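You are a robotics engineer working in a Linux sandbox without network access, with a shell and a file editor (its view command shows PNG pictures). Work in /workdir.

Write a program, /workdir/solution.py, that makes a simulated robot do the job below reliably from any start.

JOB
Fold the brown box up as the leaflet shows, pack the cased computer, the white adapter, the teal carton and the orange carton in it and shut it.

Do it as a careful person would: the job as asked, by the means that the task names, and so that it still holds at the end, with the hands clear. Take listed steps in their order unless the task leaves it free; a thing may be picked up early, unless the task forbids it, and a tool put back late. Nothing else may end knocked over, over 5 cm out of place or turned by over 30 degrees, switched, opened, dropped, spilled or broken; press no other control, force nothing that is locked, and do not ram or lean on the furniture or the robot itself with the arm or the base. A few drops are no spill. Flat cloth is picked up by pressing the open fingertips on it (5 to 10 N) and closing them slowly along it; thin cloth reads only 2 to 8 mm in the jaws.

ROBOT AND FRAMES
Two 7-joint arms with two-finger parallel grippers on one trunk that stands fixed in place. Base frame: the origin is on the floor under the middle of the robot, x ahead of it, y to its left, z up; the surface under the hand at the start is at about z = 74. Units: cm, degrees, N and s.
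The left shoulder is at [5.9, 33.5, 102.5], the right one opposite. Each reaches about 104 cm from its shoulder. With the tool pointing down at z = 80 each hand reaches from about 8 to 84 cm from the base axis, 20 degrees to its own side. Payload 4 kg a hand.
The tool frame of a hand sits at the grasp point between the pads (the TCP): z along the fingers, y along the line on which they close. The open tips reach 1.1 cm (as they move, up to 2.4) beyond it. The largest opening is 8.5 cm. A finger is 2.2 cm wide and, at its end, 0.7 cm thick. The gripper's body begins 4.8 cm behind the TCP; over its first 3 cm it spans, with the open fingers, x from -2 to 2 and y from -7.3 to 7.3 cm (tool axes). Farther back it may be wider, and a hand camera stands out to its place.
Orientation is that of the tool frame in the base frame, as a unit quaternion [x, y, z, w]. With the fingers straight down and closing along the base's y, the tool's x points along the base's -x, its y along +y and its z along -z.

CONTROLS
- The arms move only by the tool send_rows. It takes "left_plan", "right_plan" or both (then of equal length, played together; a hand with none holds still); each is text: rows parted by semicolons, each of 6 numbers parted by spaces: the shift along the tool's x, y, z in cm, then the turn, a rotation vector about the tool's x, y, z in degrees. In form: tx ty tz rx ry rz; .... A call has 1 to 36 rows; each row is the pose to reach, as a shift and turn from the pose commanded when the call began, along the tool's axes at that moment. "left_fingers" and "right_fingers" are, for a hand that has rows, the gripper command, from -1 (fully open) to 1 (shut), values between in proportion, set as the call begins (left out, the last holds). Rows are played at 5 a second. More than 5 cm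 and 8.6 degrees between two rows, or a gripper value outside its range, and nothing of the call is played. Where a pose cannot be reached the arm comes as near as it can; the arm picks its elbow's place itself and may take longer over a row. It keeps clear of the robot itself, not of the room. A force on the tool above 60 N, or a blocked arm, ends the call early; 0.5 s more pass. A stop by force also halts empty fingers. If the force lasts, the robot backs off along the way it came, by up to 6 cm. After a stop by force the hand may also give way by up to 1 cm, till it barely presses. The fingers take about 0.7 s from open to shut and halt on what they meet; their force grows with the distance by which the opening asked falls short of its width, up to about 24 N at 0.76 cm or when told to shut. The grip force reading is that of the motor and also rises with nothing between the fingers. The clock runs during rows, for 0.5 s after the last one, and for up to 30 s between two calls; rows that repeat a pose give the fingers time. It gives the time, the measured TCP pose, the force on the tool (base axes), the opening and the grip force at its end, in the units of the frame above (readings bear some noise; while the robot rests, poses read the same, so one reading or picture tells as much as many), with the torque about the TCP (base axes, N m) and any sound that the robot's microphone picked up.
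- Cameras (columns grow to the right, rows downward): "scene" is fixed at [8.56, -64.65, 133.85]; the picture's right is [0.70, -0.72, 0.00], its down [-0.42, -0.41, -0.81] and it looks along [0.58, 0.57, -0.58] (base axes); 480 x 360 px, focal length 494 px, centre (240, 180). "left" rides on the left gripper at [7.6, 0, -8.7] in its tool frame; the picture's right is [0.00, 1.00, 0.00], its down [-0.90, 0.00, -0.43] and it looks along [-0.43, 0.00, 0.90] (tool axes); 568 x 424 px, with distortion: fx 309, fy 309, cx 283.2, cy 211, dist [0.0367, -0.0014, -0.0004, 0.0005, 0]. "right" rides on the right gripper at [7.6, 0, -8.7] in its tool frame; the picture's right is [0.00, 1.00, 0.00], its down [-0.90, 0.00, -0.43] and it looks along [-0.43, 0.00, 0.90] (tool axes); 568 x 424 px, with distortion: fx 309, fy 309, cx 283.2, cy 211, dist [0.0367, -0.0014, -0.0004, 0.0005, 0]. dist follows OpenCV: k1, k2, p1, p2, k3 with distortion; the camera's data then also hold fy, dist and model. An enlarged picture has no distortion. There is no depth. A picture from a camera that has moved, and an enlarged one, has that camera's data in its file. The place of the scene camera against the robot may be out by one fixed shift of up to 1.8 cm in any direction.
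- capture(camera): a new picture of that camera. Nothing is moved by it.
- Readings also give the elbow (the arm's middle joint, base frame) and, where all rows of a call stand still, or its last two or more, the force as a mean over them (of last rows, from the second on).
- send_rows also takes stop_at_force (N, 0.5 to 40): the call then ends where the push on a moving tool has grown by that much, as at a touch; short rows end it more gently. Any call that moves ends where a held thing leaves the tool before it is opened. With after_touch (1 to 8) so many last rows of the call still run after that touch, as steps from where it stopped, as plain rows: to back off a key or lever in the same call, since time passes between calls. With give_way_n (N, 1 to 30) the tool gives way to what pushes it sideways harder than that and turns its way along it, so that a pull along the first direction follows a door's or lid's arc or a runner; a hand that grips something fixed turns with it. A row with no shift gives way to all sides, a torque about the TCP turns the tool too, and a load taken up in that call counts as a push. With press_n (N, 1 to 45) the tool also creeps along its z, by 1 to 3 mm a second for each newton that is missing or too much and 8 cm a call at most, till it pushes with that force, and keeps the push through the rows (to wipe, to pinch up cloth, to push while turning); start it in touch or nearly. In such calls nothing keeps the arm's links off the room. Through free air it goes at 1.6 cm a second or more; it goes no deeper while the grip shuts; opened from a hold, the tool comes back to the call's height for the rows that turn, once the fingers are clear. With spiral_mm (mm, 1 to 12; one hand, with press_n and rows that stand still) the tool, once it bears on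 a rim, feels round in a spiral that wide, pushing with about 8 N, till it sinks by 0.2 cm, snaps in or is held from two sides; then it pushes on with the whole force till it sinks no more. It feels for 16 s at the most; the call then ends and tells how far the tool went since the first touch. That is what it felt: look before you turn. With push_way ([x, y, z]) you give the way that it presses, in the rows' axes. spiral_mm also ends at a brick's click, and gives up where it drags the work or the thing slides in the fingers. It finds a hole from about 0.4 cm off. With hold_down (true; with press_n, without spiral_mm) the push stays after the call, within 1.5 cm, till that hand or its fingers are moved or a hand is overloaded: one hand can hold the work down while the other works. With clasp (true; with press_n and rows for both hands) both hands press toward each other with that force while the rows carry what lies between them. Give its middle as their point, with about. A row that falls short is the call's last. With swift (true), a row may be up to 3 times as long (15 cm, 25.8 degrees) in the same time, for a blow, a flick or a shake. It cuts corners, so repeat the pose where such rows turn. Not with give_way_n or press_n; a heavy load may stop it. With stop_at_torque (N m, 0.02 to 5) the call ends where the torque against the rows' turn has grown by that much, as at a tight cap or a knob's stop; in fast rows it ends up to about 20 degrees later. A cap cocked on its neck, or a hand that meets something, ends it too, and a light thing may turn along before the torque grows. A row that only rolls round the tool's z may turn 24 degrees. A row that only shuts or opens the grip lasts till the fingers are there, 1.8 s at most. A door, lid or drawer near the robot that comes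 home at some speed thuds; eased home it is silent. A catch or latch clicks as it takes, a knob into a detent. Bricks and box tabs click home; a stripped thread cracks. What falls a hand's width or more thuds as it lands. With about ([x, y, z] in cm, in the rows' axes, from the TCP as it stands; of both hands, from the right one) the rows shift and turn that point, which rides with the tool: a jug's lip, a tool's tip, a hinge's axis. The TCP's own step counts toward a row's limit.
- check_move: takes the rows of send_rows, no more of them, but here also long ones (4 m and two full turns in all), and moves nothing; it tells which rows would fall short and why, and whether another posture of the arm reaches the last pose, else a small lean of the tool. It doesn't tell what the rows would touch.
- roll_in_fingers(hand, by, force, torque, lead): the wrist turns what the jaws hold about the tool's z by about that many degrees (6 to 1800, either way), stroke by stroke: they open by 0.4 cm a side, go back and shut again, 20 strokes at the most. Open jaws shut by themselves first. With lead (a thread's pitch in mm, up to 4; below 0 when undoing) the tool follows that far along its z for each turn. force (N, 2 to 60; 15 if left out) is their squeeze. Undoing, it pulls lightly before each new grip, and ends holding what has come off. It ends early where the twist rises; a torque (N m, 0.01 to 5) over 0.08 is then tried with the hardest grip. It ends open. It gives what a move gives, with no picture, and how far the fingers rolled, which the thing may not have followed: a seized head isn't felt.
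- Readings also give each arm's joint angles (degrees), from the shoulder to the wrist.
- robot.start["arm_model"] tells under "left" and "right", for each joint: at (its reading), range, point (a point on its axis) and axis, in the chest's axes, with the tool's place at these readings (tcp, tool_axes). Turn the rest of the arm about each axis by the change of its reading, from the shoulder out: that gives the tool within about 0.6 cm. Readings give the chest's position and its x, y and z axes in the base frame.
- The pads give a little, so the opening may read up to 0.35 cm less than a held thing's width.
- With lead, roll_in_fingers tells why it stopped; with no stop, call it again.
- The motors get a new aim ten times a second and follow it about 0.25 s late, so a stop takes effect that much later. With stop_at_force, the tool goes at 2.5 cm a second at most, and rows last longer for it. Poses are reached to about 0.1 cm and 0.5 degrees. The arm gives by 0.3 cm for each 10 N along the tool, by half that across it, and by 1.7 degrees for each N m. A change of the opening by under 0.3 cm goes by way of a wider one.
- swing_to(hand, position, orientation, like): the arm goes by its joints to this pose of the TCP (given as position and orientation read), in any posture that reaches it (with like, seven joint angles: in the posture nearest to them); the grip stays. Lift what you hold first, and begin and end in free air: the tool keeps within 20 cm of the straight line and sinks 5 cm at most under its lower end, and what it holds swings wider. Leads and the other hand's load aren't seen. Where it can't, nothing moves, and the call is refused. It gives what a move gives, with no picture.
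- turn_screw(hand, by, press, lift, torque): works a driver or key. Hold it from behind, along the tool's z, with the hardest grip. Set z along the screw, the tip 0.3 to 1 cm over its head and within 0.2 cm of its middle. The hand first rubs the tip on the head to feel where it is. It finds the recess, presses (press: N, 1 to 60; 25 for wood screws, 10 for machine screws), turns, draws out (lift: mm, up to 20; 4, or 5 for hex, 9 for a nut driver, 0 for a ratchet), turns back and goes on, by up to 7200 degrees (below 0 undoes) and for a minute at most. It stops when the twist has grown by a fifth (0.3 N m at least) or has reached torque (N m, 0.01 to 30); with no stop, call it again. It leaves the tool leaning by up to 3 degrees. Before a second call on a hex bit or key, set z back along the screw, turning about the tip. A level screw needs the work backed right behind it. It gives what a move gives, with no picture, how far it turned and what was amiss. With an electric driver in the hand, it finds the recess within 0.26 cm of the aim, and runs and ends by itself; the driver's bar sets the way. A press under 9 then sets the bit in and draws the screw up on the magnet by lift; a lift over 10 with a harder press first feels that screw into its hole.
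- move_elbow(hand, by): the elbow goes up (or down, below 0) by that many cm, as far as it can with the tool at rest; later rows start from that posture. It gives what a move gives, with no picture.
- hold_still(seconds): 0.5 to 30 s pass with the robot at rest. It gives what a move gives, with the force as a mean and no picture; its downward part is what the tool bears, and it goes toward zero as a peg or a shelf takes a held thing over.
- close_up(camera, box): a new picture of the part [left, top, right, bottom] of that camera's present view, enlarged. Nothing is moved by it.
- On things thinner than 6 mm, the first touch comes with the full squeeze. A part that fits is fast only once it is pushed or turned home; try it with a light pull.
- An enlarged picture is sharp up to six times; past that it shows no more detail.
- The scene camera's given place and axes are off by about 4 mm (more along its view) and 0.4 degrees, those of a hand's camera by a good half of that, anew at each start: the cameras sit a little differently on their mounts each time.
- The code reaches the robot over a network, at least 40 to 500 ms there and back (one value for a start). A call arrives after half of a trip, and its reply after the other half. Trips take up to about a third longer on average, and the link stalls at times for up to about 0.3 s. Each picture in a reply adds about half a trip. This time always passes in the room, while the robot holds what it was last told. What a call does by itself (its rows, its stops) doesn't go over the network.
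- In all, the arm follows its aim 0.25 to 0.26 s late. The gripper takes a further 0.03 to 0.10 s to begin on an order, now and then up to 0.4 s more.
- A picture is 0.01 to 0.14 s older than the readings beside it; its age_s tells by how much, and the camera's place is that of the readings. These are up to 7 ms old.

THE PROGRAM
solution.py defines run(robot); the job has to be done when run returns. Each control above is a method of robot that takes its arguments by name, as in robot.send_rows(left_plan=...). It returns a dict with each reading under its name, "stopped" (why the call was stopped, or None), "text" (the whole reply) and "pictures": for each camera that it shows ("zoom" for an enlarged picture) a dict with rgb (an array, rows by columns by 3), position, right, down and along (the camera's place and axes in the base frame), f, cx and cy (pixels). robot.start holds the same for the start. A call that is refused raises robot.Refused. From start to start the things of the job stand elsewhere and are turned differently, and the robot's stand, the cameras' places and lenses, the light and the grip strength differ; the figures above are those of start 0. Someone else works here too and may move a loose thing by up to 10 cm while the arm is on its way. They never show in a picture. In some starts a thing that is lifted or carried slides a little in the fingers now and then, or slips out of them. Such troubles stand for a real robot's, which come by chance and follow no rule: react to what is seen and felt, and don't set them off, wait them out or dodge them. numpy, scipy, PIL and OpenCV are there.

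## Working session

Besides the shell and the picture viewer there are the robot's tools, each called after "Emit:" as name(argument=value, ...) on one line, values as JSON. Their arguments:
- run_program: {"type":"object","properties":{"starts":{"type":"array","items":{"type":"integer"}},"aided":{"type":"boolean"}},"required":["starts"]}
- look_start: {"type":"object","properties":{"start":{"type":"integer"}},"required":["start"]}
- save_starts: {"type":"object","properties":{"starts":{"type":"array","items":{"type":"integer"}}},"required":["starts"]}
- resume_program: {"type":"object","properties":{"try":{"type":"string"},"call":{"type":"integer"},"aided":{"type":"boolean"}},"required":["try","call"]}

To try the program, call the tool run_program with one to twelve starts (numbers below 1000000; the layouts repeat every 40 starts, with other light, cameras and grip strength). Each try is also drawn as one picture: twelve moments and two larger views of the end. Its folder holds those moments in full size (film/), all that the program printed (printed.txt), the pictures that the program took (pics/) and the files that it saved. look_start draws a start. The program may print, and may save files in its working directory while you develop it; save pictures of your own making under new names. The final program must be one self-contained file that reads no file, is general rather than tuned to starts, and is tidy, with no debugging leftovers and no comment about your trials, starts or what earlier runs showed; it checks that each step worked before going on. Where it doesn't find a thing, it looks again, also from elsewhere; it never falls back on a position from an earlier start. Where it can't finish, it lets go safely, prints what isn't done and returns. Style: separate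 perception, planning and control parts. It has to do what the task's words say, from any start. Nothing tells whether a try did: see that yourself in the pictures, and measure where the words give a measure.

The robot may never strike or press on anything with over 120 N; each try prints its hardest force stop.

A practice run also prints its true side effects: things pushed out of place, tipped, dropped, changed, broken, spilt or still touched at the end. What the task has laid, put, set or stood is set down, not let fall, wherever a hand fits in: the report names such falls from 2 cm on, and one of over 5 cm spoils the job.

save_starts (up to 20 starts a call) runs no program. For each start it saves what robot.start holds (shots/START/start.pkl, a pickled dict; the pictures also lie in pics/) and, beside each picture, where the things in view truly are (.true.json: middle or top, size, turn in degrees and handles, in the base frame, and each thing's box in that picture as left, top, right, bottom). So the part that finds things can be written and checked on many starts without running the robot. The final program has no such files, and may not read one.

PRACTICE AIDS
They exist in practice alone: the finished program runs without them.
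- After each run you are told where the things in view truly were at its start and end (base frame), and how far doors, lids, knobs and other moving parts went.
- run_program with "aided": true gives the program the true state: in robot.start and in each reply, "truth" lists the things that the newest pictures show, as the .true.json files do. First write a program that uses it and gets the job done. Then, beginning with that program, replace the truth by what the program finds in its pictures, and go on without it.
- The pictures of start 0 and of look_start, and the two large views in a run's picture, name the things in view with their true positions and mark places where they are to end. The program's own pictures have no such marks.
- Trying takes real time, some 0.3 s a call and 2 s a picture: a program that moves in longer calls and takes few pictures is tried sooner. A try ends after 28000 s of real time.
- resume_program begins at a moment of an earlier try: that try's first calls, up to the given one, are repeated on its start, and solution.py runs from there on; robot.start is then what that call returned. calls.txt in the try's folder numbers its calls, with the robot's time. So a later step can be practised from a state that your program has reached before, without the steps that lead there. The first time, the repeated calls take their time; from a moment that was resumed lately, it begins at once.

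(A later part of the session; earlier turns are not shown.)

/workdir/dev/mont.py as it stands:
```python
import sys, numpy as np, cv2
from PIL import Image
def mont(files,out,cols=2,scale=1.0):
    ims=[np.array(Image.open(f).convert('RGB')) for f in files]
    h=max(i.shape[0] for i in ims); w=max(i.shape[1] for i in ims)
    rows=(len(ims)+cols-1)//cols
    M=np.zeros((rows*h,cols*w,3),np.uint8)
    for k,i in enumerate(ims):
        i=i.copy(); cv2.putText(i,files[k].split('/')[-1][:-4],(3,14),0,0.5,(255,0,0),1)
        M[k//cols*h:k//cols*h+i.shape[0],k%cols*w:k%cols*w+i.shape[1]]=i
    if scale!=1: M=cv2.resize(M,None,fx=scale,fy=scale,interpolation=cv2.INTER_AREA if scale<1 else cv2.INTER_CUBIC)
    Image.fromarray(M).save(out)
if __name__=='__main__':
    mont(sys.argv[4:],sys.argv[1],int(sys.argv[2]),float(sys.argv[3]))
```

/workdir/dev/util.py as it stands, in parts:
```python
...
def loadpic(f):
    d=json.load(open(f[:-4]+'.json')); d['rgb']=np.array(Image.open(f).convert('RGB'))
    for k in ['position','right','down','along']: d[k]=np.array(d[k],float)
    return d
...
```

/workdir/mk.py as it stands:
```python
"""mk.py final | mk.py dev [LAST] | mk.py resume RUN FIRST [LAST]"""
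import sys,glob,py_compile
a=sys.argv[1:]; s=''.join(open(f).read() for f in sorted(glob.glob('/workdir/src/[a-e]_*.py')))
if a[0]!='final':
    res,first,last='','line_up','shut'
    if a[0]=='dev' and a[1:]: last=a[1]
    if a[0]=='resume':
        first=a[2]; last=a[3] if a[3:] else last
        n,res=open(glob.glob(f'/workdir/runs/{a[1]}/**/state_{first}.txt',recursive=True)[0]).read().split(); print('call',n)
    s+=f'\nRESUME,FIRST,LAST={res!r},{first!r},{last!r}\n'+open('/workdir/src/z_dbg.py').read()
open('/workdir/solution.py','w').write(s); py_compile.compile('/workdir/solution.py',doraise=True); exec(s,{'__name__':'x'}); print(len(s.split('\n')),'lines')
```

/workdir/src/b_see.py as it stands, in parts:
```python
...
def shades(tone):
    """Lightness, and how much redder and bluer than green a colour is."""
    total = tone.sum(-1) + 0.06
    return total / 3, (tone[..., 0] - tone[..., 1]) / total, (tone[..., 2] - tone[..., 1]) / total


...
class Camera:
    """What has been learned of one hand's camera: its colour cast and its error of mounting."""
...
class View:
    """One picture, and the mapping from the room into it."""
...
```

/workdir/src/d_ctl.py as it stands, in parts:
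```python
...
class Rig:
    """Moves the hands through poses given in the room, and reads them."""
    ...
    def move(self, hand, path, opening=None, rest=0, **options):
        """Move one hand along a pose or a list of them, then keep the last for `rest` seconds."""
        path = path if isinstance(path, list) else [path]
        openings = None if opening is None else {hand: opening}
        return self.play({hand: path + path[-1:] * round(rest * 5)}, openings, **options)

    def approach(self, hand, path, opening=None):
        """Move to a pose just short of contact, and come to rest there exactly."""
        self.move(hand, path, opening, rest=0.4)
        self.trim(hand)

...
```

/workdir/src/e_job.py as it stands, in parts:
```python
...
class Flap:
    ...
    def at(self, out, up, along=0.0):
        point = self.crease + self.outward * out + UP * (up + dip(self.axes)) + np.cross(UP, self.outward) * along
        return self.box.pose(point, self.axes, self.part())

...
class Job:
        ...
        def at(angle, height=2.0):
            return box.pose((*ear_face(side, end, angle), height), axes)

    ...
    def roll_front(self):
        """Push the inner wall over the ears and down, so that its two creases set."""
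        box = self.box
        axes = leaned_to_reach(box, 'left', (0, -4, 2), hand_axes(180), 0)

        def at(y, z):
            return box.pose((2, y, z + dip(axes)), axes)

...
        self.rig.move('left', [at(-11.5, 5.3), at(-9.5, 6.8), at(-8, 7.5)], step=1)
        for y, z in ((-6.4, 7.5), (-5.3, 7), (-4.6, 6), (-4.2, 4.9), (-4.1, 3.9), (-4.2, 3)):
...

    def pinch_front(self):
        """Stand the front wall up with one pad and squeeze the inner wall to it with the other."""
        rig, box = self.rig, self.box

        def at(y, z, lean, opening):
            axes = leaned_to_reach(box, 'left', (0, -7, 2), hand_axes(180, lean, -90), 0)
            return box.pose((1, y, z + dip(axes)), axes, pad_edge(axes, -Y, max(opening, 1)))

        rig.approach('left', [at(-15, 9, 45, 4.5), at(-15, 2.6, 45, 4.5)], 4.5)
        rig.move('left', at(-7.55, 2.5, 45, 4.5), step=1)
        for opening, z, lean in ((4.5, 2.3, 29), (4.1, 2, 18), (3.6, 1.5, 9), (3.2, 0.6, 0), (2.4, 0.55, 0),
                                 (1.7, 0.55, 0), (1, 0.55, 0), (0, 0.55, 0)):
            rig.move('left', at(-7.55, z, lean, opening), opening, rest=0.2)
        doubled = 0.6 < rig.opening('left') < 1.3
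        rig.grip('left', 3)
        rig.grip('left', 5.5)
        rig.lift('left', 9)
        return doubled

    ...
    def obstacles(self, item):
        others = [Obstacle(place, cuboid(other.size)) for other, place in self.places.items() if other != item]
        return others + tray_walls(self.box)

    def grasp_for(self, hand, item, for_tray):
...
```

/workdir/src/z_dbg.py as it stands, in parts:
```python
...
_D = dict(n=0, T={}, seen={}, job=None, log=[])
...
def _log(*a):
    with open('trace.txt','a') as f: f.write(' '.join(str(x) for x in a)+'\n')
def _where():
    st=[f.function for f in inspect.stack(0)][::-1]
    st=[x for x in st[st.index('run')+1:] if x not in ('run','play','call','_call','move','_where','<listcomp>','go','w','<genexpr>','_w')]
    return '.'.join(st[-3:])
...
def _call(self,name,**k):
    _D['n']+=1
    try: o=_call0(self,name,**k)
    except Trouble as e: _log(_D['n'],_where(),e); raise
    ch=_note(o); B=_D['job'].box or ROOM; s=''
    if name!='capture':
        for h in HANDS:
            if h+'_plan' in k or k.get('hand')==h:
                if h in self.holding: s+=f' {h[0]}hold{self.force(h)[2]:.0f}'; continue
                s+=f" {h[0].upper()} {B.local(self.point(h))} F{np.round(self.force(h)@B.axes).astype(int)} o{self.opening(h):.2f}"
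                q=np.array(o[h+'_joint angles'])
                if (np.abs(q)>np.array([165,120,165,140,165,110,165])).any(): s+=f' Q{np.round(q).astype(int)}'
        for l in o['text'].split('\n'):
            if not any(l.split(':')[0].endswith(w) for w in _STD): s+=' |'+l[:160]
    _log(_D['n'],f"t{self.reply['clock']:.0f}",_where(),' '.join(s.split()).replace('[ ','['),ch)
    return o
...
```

```bash
cd /workdir; sed -n '/===== raise_front/,$p' runs/045_start0/trace.txt | cut -c1-170 | sed -n '53,60p'; for s in 27 23; do echo; sed -n '/===== raise_front/,$p' runs/045_start$s/trace.txt | grep -v "press\|approach" | cut -c1-170 | sed 's/lock_front.//; s/rhold-*[0-9]*//' | head -42; done; python3 dev/mont.py /tmp/m.png 3 1 runs/045_start27/pics/155_right.png runs/045_start27/pics/147_right.png runs/045_start0/pics/$(ls runs/045_start0/pics | grep png | tail -1)
```

```text
145 t376 lock_front.pinch_front L [0.9 -6.2 0.6] F[0 1 1] o3.05 rhold0 IW114 LS84
146 t378 lock_front.pinch_front L [1.1 -6.6 0.4] F[2 3 0] o2.71 rhold1 box[48.7,-19.8,74.2]-175t0 IW119
147 t380 lock_front.pinch_front L [1. -6.9 0.4] F[1 2 0] o2.10 rhold1 IW125 WT34 LS86
148 t382 lock_front.pinch_front L [0.9 -7. 0.6] F[1 0 0] o1.14 rhold1 box[48.8,-20.1,74.3]-176t0 WT52
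149 t384 lock_front.pinch_front.grip L [1. -6.8 0.7] F[0 1 0] o3.08 rhold0 IW112 FW88 WT38
150 t386 lock_front.pinch_front.grip L [1. -7. 0.6] F[0 0 0] o5.50 rhold0 FW60 IW72 WT24 RFE87 LFE82 LS80
151 t388 lock_front.pinch_front.lift L [1.2 -6.7 8.9] F[0 0 0] o5.49 rhold0 FW52
152 t390 lock_front.grip R [9.5 -0.5 1.5] F[0 0 0] o2.99 RS82

===== raise_front [   1   52  -44   94    9   28 -121] [ 36   4  14 131  25  24 -48]
90 t225 raise_front R [0.2 2.2 9.9] F[1 0 0] o0.01 
95 t235 raise_front L [0.1 -12.7 6.2] F[0 -1 0] o8.50  
97 t238 raise_front.catch L [-0.2 -11.6 -0.9] F[2 -6 3] o8.50  
98 t239 raise_front.catch L [-0.2 -11.6 -0.9] F[3 -10 4] o8.50  
99 t242 raise_front.catch L [-0.2 -8.4 3.4] F[0 0 0] o8.50  WT13
100 t243 raise_front L [-0.2 -12.5 3.4] F[1 0 0] o8.50  
102 t249 raise_front L [-0. -7.4 1.4] F[1 -7 3] o8.50  FW8 WT36 IW14
103 t255 raise_front L [-0.1 -3.1 4.3] F[-1 -4 1] o8.50  IW4 WT16 FW85 LFE88 RFE88
104 t258 raise_front L [0.3 -11.8 10.8] F[0 0 0] o8.50  FW45 RFE86 LFE83
105 t259 raise_front.lift R [0. 2.1 8. ] F[1 0 0] o0.01 box[48.4,-21.8,74.1]177t0
===== [  1  57 -61  88  38  42 -61] [ -3  35  10 111 -49  51 -44]
106 t263 measure.view_box R [4.3 9.1 17.8] F[0 0 0] o0.01 
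107 t263 measure.view_box.look  
    fit_box 48.43 -21.64 176.97 moved -0.00 -0.16 -0.30 n 112/151 ERR 0.03 0.16 -0.03
109 t268 clamp_side R [9.8 -0.5 1.2] F[0 -1 0] o3.47 
110 t270 clamp_side.grip R [9.8 -0.5 1.2] F[0 0 0] o0.29 RS90
112 t276 roll_front L [2.1 -8. 7.7] F[1 -2 0] o0.00  WT21 RFE89 FW80 LFE87
113 t277 roll_front L [2.1 -6.4 7.7] F[0 -2 0] o0.00  IW6 FW90 LFE93
114 t278 roll_front L [2. -5.3 7.2] F[1 -2 1] o0.00  IW11 WT32 RFE91 LFE95
115 t279 roll_front L [2. -4.5 6.4] F[1 -3 3] o0.00  IW14 WT45 RFE99 LFE98
116 t280 roll_front L [2. -4. 5.4] F[1 -2 5] o0.00  IW30 WT48 RFE109
117 t282 roll_front L [2. -3.8 4.7] F[1 -3 9] o0.00  WT60 LFE100 LS83
118 t282 roll_front L [2. -3.9 4.1] F[2 -2 14] o0.00  IW52 WT54 LFE98
119 t288 roll_front L [2.1 -4.2 2.8] F[0 1 5] o0.00  IW60 WT72 RFE90 LFE94 LS87
120 t289 roll_front L [2.1 -12.9 11.2] F[0 -1 0] o0.00  RFE87 IW32 WT39 FW52 LFE83
122 t294 pinch_front L [1. -5.9 4. ] F[0 -3 1] o4.55  WT46 IW35 FW81 RFE89 LFE87 LS79
123 t295 pinch_front L [1. -5.4 3.3] F[1 0 3] o4.55  WT50 IW45 FW87 LFE93
124 t296 pinch_front L [0.9 -5.5 2.6] F[0 0 3] o4.08  WT61 IW53 LS84
125 t298 pinch_front L [0.9 -5.7 1.9] F[0 0 4] o3.60  WT74 IW56 LS87
126 t299 pinch_front L [1. -5.9 0.7] F[0 1 2] o3.28  IW58 WT85 LFE90
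127 t300 pinch_front L [0.9 -6.3 0.5] F[0 1 0] o2.40  IW73
128 t302 pinch_front L [1. -6.7 0.6] F[1 2 0] o1.77  IW92 WT76
129 t303 pinch_front L [1. -7.1 0.6] F[1 2 0] o0.92  IW109 FW90 WT71
130 t308 pinch_front L [1. -7.1 0.6] F[1 2 1] o0.92  
131 t310 pinch_front.grip L [0.9 -7.1 0.6] F[0 1 0] o2.99  IW107
132 t312 pinch_front.grip L [0.9 -7.1 0.6] F[0 0 0] o5.50  
133 t314 pinch_front.lift L [0.8 -7.2 9. ] F[1 0 0] o5.50  
134 t315 grip R [9.8 -0.5 1.2] F[0 0 0] o3.03 
135 t317 lift R [9.7 -0.6 7.9] F[0 0 1] o3.03 
136 t319 front_stands L [0.1 -23.8 14. ] F[0 0 0] o5.50 
137 t323 front_stands.measure.view_box R [4.2 2.9 17.9] F[0 0 0] o0.00 

===== raise_front [  5  53 -26  79 -16  40 -98] [ 18  18  -3 112  22  28 -40]
94 t273 raise_front R [0.1 2. 10.1] F[1 1 0] o0.00 
100 t286 raise_front L [-0.1 -12.8 6.1] F[0 1 -1] o8.50  
102 t291 raise_front.catch L [-0. -11.8 -0.9] F[1 -8 3] o8.50  
103 t292 raise_front.catch L [-0.1 -11.8 -0.9] F[1 -10 3] o8.50  
104 t295 raise_front.catch L [0.1 -8.7 3.5] F[-1 0 0] o8.50  WT15
105 t296 raise_front L [0.2 -12.8 3.6] F[-1 0 0] o8.50  
107 t303 raise_front L [-0.2 -7.7 1.4] F[0 -6 2] o8.50  FW9 WT40 IW10
108 t310 raise_front L [-0.2 -3.3 4.4] F[0 -4 2] o8.50  IW1 WT18 FW86 LFE88 RFE89
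109 t312 raise_front L [0.1 -12.2 10.7] F[0 1 0] o8.50  FW46 LFE84 RFE85
110 t315 raise_front.lift R [-0.1 2. 8.1] F[0 0 0] o0.00 
===== [  4  55 -42  72  13  48 -34] [ -8  46  -7  86 -32  53 -66]
111 t319 measure.view_box R [4.2 9. 17.7] F[0 0 0] o0.00 
112 t319 measure.view_box.look  
    fit_box 59.74 -17.47 179.88 moved 0.09 -0.09 -0.22 n 94/150 ERR 0.24 -0.17 -0.12
114 t325 clamp_side R [9.7 -0.5 1.1] F[0 0 0] o3.47 
115 t327 clamp_side.grip R [9.7 -0.5 1.1] F[0 0 0] o0.29 RS90
117 t334 roll_front L [1.9 -7.9 7.5] F[1 -1 0] o0.00  WT24 FW83 RFE89 LFE87
118 t335 roll_front L [1.9 -6.3 7.4] F[0 -2 0] o0.00  box[59.7,-17.5,74.2]180t0 IW4 WT27 FW91 LFE95
119 t337 roll_front L [1.9 -5.3 7.1] F[-1 -4 1] o0.00  IW8 WT36 RFE91 LFE97
120 t339 roll_front L [1.9 -4.6 6.4] F[1 -5 6] o0.00  IW16 WT41 RFE110 LFE99
121 t340 roll_front L [1.9 -4.2 5.5] F[0 -5 6] o0.00  IW40 WT38 RFE115
122 t342 roll_front L [1.9 -3.9 4.8] F[0 -5 10] o0.00  IW51 WT42 LS80
123 t343 roll_front L [1.8 -3.9 4.2] F[1 -3 13] o0.00  IW70 WT36 RFE110 LFE97
124 t348 roll_front L [1.9 -4. 2.8] F[0 1 5] o0.00  IW90 WT40 RFE90 LFE93 LS83
125 t350 roll_front L [2.1 -12.9 11. ] F[-1 0 1] o0.00  RFE87 IW50 WT21 FW52 LFE84
127 t356 pinch_front L [1. -5.8 3.8] F[0 -3 3] o4.51  WT24 IW57 FW87 RFE89 LFE89
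128 t358 pinch_front L [1. -5.3 3.3] F[0 -2 3] o4.51  IW70 FW91 LFE94
129 t360 pinch_front L [0.9 -5.3 3.3] F[1 -1 3] o4.44  |stopped in row 3 (left hand): the held thing left the tool; the commanded pose is now the measur
130 t361 pinch_front L [0.9 -5.4 3.1] F[0 -1 1] o4.15  |stopped in row 2 (left hand): the held thing left the tool; the commanded pose is now the measur
131 t363 pinch_front L [0.9 -5.5 2.8] F[0 1 5] o4.15  IW83 LS80
132 t364 pinch_front L [0.9 -5.7 2.5] F[2 -1 11] o3.58  IW94
133 t366 pinch_front L [1. -6. 0.5] F[0 -1 3] o3.29  IW104 WT33 LFE90 LS83
134 t368 pinch_front L [1. -6.3 0.4] F[-2 2 1] o2.99  box[59.7,-17.2,74.2]-180t0 IW116 WT26
135 t370 pinch_front L [1.1 -6.6 0.5] F[-1 4 0] o2.80  IW120
136 t372 pinch_front L [1.1 -7. 0.5] F[-1 4 0] o1.99  IW126 WT36 LS86
137 t374 pinch_front L [1. -7.2 0.5] F[-1 1 0] o0.94  IW122 WT57
138 t376 pinch_front.grip L [1. -7.1 0.6] F[0 2 1] o3.02  IW114 WT42
139 t378 pinch_front.grip L [1. -7.2 0.6] F[0 0 0] o5.55  box[59.7,-17.5,74.2]180t0 FW56 IW71 WT27 RFE87 LFE84 LS77
140 t380 pinch_front.lift L [1. -7.2 9. ] F[0 1 0] o5.55  FW52
141 t382 grip R [9.7 -0.5 1.3] F[0 0 0] o3.00 RS82 RFE85
142 t384 lift R [9.8 -0.4 7.9] F[0 0 0] o3.00 Traceback (most recent call last):
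  File "/workdir/dev/mont.py", line 14, in <module>
    mont(sys.argv[4:],sys.argv[1],int(sys.argv[2]),float(sys.argv[3]))
    ~~~~^^^^^^^^^^^^^^^^^^^^^^^^^^^^^^^^^^^^^^^^^^^^^^^^^^^^^^^^^^^^^^
  File "/workdir/dev/mont.py", line 4, in mont
    ims=[np.array(Image.open(f).convert('RGB')) for f in files]
                  ~~~~~~~~~~^^^
    fp = builtins.open(filename, "rb")
FileNotFoundError: [Errno 2] No such file or directory: 'runs/045_start27/pics/155_right.png'
```

View /tmp/m.png

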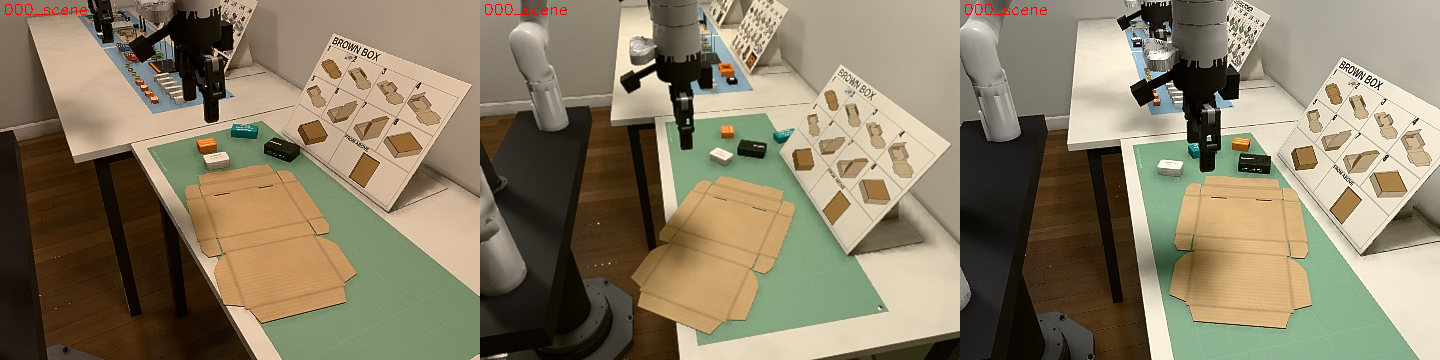

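```bash
cd /workdir; ls runs/045_start27/pics | grep png | tr '\n' ' ' | cut -c1-700; grep -n "" runs/045_start27/calls.txt | sed -n '140,146p' | cut -c1-100; P=runs/045_start27/pics; python3 dev/mont.py /tmp/m.png 3 1 $(ls $P/*.png | sed -n '19,23p') runs/045_start0/pics/$(ls runs/045_start0/pics | grep png | tail -1)
```

```text
000_left.png 000_right.png 000_scene.png 006_left.png 007_right.png 009_left.png 012_left.png 016_left.png 017_right.png 020_right.png 022_right.png 034_right.png 054_right.png 080_right.png 090_right.png 102_right.png 113_right.png 135_right.png 169_right.png 179_right.png 182_left.png 185_left.png 188_right.png 192_right.png 195_left.png 198_left.png 201_right.png 205_right.png 209_left.png 211_left.png 214_right.png 219_right.png 222_left.png 224_left.png 227_right.png 232_right.png 235_left.png 237_left.png 240_right.png 245_right.png 248_left.png 250_left.png 253_right.png 258_right.png 261_left.png 263_left.png 266_right.png 270_right.png 274_left.png 276_left.png 279_right.png 283_rig
140:140 327.8 s send_rows
141:141 329.0 s send_rows
142:142 330.0 s send_rows
143:143 331.8 s send_rows
144:144 335.1 s send_rows
145:145 336.4 s send_rows
146:146 338.0 s send_rows
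```

View /tmp/m.png

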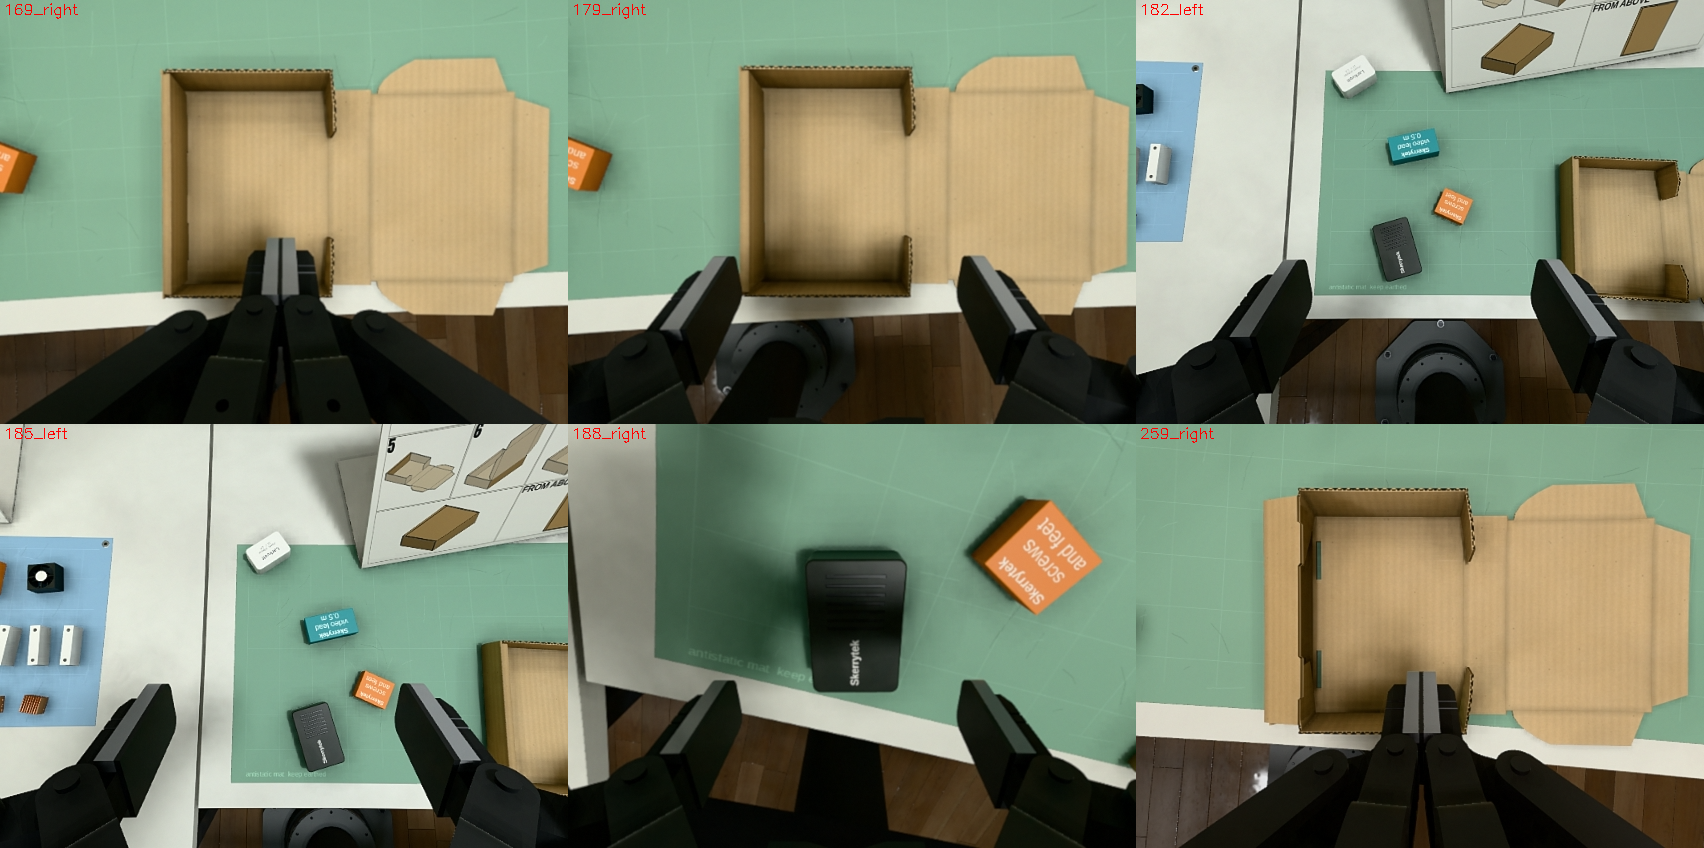

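```bash
cd /workdir; python3 - <<'E'
import re
s=open('src/e_job.py').read()
a=s.index("        self.rig.approach('left', [at(-16, 11)] * 3"); b=s.index("    def pinch_front")
s=s[:a]+'''        self.rig.approach('left', [at(-16, 11)] * 3 + [at(-16, 5)], 0)
        self.rig.move('left', [at(-11.5, 4.9), at(-9.5, 5.7), at(-8.2, 6.1)], step=1)
        for y, z in ((-7.2, 6.0), (-6.5, 5.6), (-6.1, 5.0), (-6.1, 4.4)):
            self.rig.move('left', at(y, z), step=0.4)
        self.rig.move('left', at(-6.2, 3.8), step=0.4, rest=4)
        for y, z in ((-5.5, 4.3), (-4.6, 4.3), (-4.2, 3.8), (-4.2, 3)):
            self.rig.move('left', at(y, z), step=0.6)
        self.rig.move('left', at(-4.5, 2.3), step=0.6, rest=4)
        self.rig.move('left', [at(-3.7, 3.5), at(-4.1, 5), at(-5.7, 7), at(-9, 9), at(-13, 11)])

'''+s[b:]
open('src/e_job.py','w').write(s)
s=open('src/z_dbg.py').read()
s=s.replace("""    return o
Rig.call=_call""","""    for fn,cam in SNAP.items():
        if name=='send_rows' and fn in _where(): _call(self,'capture',camera=cam)
    return o
Rig.call=_call""").replace("    _log(_D['n'],f\"t{self","    if name!='capture' or ch: _log(_D['n'],f\"t{self")
open('src/z_dbg.py','w').write(s)
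s=open('mk.py').read()
s=s.replace("import sys,","import os,sys,").replace("{last!r}\\n'","{last!r}\\nSNAP={dict(x.split(\":\") for x in os.environ.get(\"SNAP\",\"\").split())}\\n'")
open('mk.py','w').write(s)
E
cat > /tmp/t3.py <<'E'
import sys,glob,time; sys.path.insert(0,'/workdir/dev')
from util import *
exec(open('/workdir/src/a_base.py').read()+open('/workdir/src/b_see.py').read())
np.set_printoptions(precision=3,suppress=True,linewidth=200)
c=Camera(); View(loadpic('/workdir/runs/045_start27/pics/007_right.png'),c); v=View(loadpic('/workdir/runs/045_start27/pics/188_right.png'),c)
print(np.percentile(np.array(shades(v.tone[140:260,250:330].reshape(-1,3))),[5,50,95],axis=1).T)
v=View(loadpic('/workdir/runs/045_start27/pics/169_right.png'),c); print(np.array(shades(v.tone[80,200:320].mean(0))),np.array(shades(v.tone[100:250,180].mean(0))))
E
python3 /tmp/t3.py; SNAP=roll_front:right python3 mk.py resume 045_start0 lock_front lock_front
```

```text
[[ 0.048  0.203  0.469]
 [-0.139 -0.058 -0.013]
 [-0.231 -0.052  0.001]]
[ 0.405  0.124 -0.203] [ 0.44   0.116 -0.189]
call 123
1557 lines
```

Emit:
resume_program(try="runs/045_start0", call=123, aided=true)

```text
start 0: the program ran to its end; ended at 584 s after 156 calls; force stops 0; side effects: none; picture: runs/046_start0/film.png
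truly, at the start (base frame, cm): brown box middle [49.6, -11.1, 74.1], turned -154.0 degrees; cased computer middle [79.0, 18.3, 75.3], turned 165.0 degrees; brown box inside top [49.7, -11.3, 74.3], turned -154.0 degrees; white adapter middle [52.9, 12.7, 75.2], turned 13.0 degrees; teal carton middle [62.9, 14.1, 75.2], turned -100.0 degrees; orange carton middle [51.7, 21.7, 75.1], turned 161.0 degrees; brown box back wall middle [53.8, -19.6, 74.1], turned to -0.0 degrees (shut 90.0, open 0.0); brown box right back ear middle [43.3, -24.7, 74.1], turned to 0.0 degrees (shut 90.0, open 0.0); brown box lid middle [57.7, -27.7, 74.1], turned to 0.0 degrees (shut 90.0, open 0.0); brown box left back ear middle [64.3, -14.5, 74.1], turned to 0.0 degrees (shut 90.0, open 0.0); brown box right side middle [39.1, -16.3, 74.1], turned to 0.0 degrees (shut 90.0, open 0.0); brown box left side middle [60.2, -6.0, 74.1], turned to 0.0 degrees (shut 90.0, open 0.0); brown box front wall middle [45.5, -2.6, 74.1], turned to -0.0 degrees (shut 90.0, open 0.0); brown box right lid wing middle [48.2, -32.6, 74.1], turned to 0.0 degrees (shut 90.0, open 0.0); brown box left lid wing middle [67.5, -23.2, 74.1], turned to 0.0 degrees (shut 90.0, open 0.0); brown box wall top middle [44.4, -0.5, 74.1], turned to -0.0 degrees (shut 90.0, open 0.0)
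truly, at the end (base frame, cm): brown box middle [48.6, -20.2, 74.2], turned -176.0 degrees; cased computer middle [79.0, 18.3, 75.3], turned 165.0 degrees; brown box inside top [48.6, -20.4, 74.3], turned -176.0 degrees; white adapter middle [52.9, 12.7, 75.2], turned 13.0 degrees; teal carton middle [62.9, 14.1, 75.2], turned -100.0 degrees; orange carton middle [51.7, 21.7, 75.1], turned 161.0 degrees; brown box wall top middle [48.1, -13.1, 78.3], turned to 82.3 degrees (shut 90.0, open 0.0); brown box inner wall middle [48.1, -13.5, 76.3], turned to 96.6 degrees (shut 90.0, open 0.0); brown box front wall middle [48.0, -12.8, 76.2], turned to 89.3 degrees (shut 90.0, open 0.0); brown box right back ear middle [41.8, -28.1, 76.2], turned to 82.7 degrees (shut 90.0, open 0.0); brown box right side middle [38.9, -20.9, 76.2], turned to 89.3 degrees (shut 90.0, open 0.0); brown box left front ear middle [55.2, -12.6, 76.3], turned to 89.5 degrees (shut 90.0, open 0.0); brown box left side middle [58.2, -19.5, 76.2], turned to 88.6 degrees (shut 90.0, open 0.0); brown box back wall middle [49.3, -29.7, 74.2], turned to -0.0 degrees (shut 90.0, open 0.0); brown box left back ear middle [56.5, -27.1, 76.2], turned to 82.1 degrees (shut 90.0, open 0.0); brown box lid middle [49.9, -38.6, 74.2], turned to 0.0 degrees (shut 90.0, open 0.0)
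truly, parts that move: brown box back wall turns from 90 (shut) to 0 (open) degrees: -0 at the start, -0.2 to 0.4 on the way, -0 at the end; brown box right back ear turns from 90 (shut) to 0 (open) degrees: 0 at the start, -4.6 to 146.7 on the way, 82.7 at the end; brown box lid turns from 90 (shut) to 0 (open) degrees: 0 at the start, -0.1 to 0 on the way, 0 at the end; brown box left back ear turns from 90 (shut) to 0 (open) degrees: 0 at the start, -0.1 to 146 on the way, 82.1 at the end; brown box right side turns from 90 (shut) to 0 (open) degrees: 0 at the start, 0 to 136.6 on the way, 89.3 at the end; brown box left side turns from 90 (shut) to 0 (open) degrees: 0 at the start, 0 to 134.1 on the way, 88.6 at the end; brown box front wall turns from 90 (shut) to 0 (open) degrees: -0 at the start, -0 to 92 on the way, 89.3 at the end; brown box right lid wing turns from 90 (shut) to 0 (open) degrees: 0 at the start, 0 to 0.2 on the way, 0.2 at the end
The box is folded, packed and shut.
```

```bash
cd /workdir; cut -c1-170 runs/046_start0/trace.txt | sed 's/lock_front.//; s/rhold-*[0-9]*//' | sed -n '6,60p' | grep -v "grip\|lift"; P=runs/046_start0/pics; python3 dev/mont.py /tmp/m.png 4 0.8 $(ls $P/*_right.png | tail -16 | sed -n '4,11p')
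```

```text
127 t340 clamp_side R [9.6 -0.6 1.4] F[-1 0 0] o3.51 
129 t345 roll_front.approach L [1.8 -16.2 4.8] F[-1 0 -1] o0.00  
131 t348 roll_front L [1.9 -7.9 6.3] F[-1 -2 0] o0.00  IW2 WT19 FW88 RFE90 LFE90
133 t350 roll_front L [1.9 -7.1 6.1] F[-1 -4 0] o0.00  box[48.7,-20.3,74.2]-176t0 IW5 WT26 FW91 LFE95
135 t352 roll_front L [1.8 -6.5 5.8] F[-1 -5 3] o0.00  IW9 WT34 RFE110 LFE98
137 t354 roll_front L [1.8 -6.2 5.6] F[0 -8 8] o0.00  WT40 RFE116
139 t355 roll_front L [1.8 -6. 5.4] F[2 -8 12] o0.00  IW12 WT43 LFE101
141 t361 roll_front L [1.8 -5.7 4.7] F[-1 -1 11] o0.00  IW9 WT73 RFE109 LFE107 LS85
143 t363 roll_front L [1.9 -5.3 4.7] F[-1 -3 5] o0.00  
145 t364 roll_front L [1.8 -4.5 4.8] F[0 -3 7] o0.00  
147 t366 roll_front L [1.8 -4. 4.4] F[0 -3 7] o0.00  IW11 WT80 RFE107 LS88
149 t368 roll_front L [1.8 -4. 4.2] F[1 -6 14] o0.00  WT84 RFE109
150 t368 roll_front  LS90
151 t374 roll_front L [1.8 -4. 3.8] F[1 -2 20] o0.00  RS92 IW18 WT86 LS92
152 t374 roll_front  RFE107
153 t376 roll_front L [2.2 -12.8 11.2] F[0 0 0] o0.00  box[48.7,-20.0,74.2]-176t0 RS90 RFE87 IW6 WT50 FW53 LFE81
155 t379 pinch_front.approach L [0.9 -13.2 4.1] F[0 0 0] o4.49  LS80
156 t382 pinch_front L [1. -5.7 4.1] F[1 -4 3] o4.53  WT59 FW91 RFE90 LFE102
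157 t383 pinch_front L [1. -5.3 3.5] F[1 -3 2] o4.59  box[48.8,-20.3,74.1]-177t0 WT74 IW12 LS86
158 t384 pinch_front L [1. -5.4 2.9] F[0 -4 6] o4.12  WT88 LFE98 LS90
159 t386 pinch_front L [0.9 -5.6 2.3] F[1 -5 7] o3.64  WT98 IW20 LFE93
160 t387 pinch_front L [1. -5.8 1.1] F[-1 -3 8] o3.35  IW42
161 t388 pinch_front L [1. -6.2 1. ] F[-1 -4 6] o2.61  IW54 LFE90
162 t390 pinch_front L [1. -6.5 0.9] F[0 -2 5] o2.32  IW60 FW89
163 t391 pinch_front L [1.1 -6.6 0.9] F[0 2 4] o2.25  box[48.7,-20.0,74.1]-176t0 IW64 WT95
164 t393 pinch_front L [1.1 -6.6 0.9] F[0 2 4] o2.20  
170 t404 front_stands L [-0.2 -24.1 14.3] F[0 -1 1] o5.47 
171 t408 front_stands.measure.view_box R [4.3 3.1 17.6] F[0 0 0] o0.00 
    fit_box 48.66 -20.25 184.39 moved -0.01 -0.06 0.06 n 140/144 ERR -0.04 -0.25 0.39
    card_share 1.00
173 t412 clamp_side.approach R [10. -0.2 6.9] F[0 0 0] o3.46 
174 t413 clamp_side R [9.6 -0.5 1.3] F[0 0 0] o3.46 
176 t418 roll_front.approach L [1.9 -16. 5.3] F[0 0 0] o0.00  
178 t422 roll_front L [1.9 -8.3 6.2] F[0 0 -2] o0.00  
180 t425 roll_front L [2. -7.3 6. ] F[0 0 2] o0.00  WT59 FW58
182 t427 roll_front L [2.1 -6.7 5.5] F[0 -2 1] o0.00  IW35 WT64 FW61
184 t428 roll_front L [2.1 -6.1 5.3] F[0 0 4] o0.00  FW67 LFE89
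186 t430 roll_front L [2.1 -5.9 5.1] F[1 2 10] o0.00  IW41 WT62 FW69 LFE93
188 t436 roll_front L [2.1 -6.1 4.3] F[0 1 8] o0.00  IW46 WT73 FW65 LFE89 LS90
190 t438 roll_front L [2.1 -5.7 4.4] F[-1 -1 2] o0.00  IW44
192 t439 roll_front L [2.1 -4.8 4.5] F[0 0 4] o0.00  IW42 FW69 LFE91 LS87
194 t441 roll_front L [2.1 -4.4 3.8] F[-1 0 3] o0.00  FW75 LFE94 LS91
196 t442 roll_front L [2.1 -4.2 3.3] F[1 0 7] o0.00  IW50 FW79
198 t448 roll_front L [2.2 -4.2 2.7] F[0 3 9] o0.00  IW62 WT69 FW83 RFE89
200 t451 roll_front L [2.1 -13.4 11. ] F[0 -1 1] o0.00  RFE87 IW34 WT56 FW53 LFE81
202 t454 pinch_front.approach L [1.3 -13.3 3.8] F[0 0 0] o4.54  
203 t456 pinch_front L [0.7 -6. 4. ] F[-1 -4 0] o4.60  box[48.8,-20.4,74.2]-176t0 WT53 FW81 RFE89 LFE91 LS78
204 t458 pinch_front L [0.8 -5.5 3.4] F[-1 -1 2] o4.58  IW38 FW89 LFE103 LS81
```

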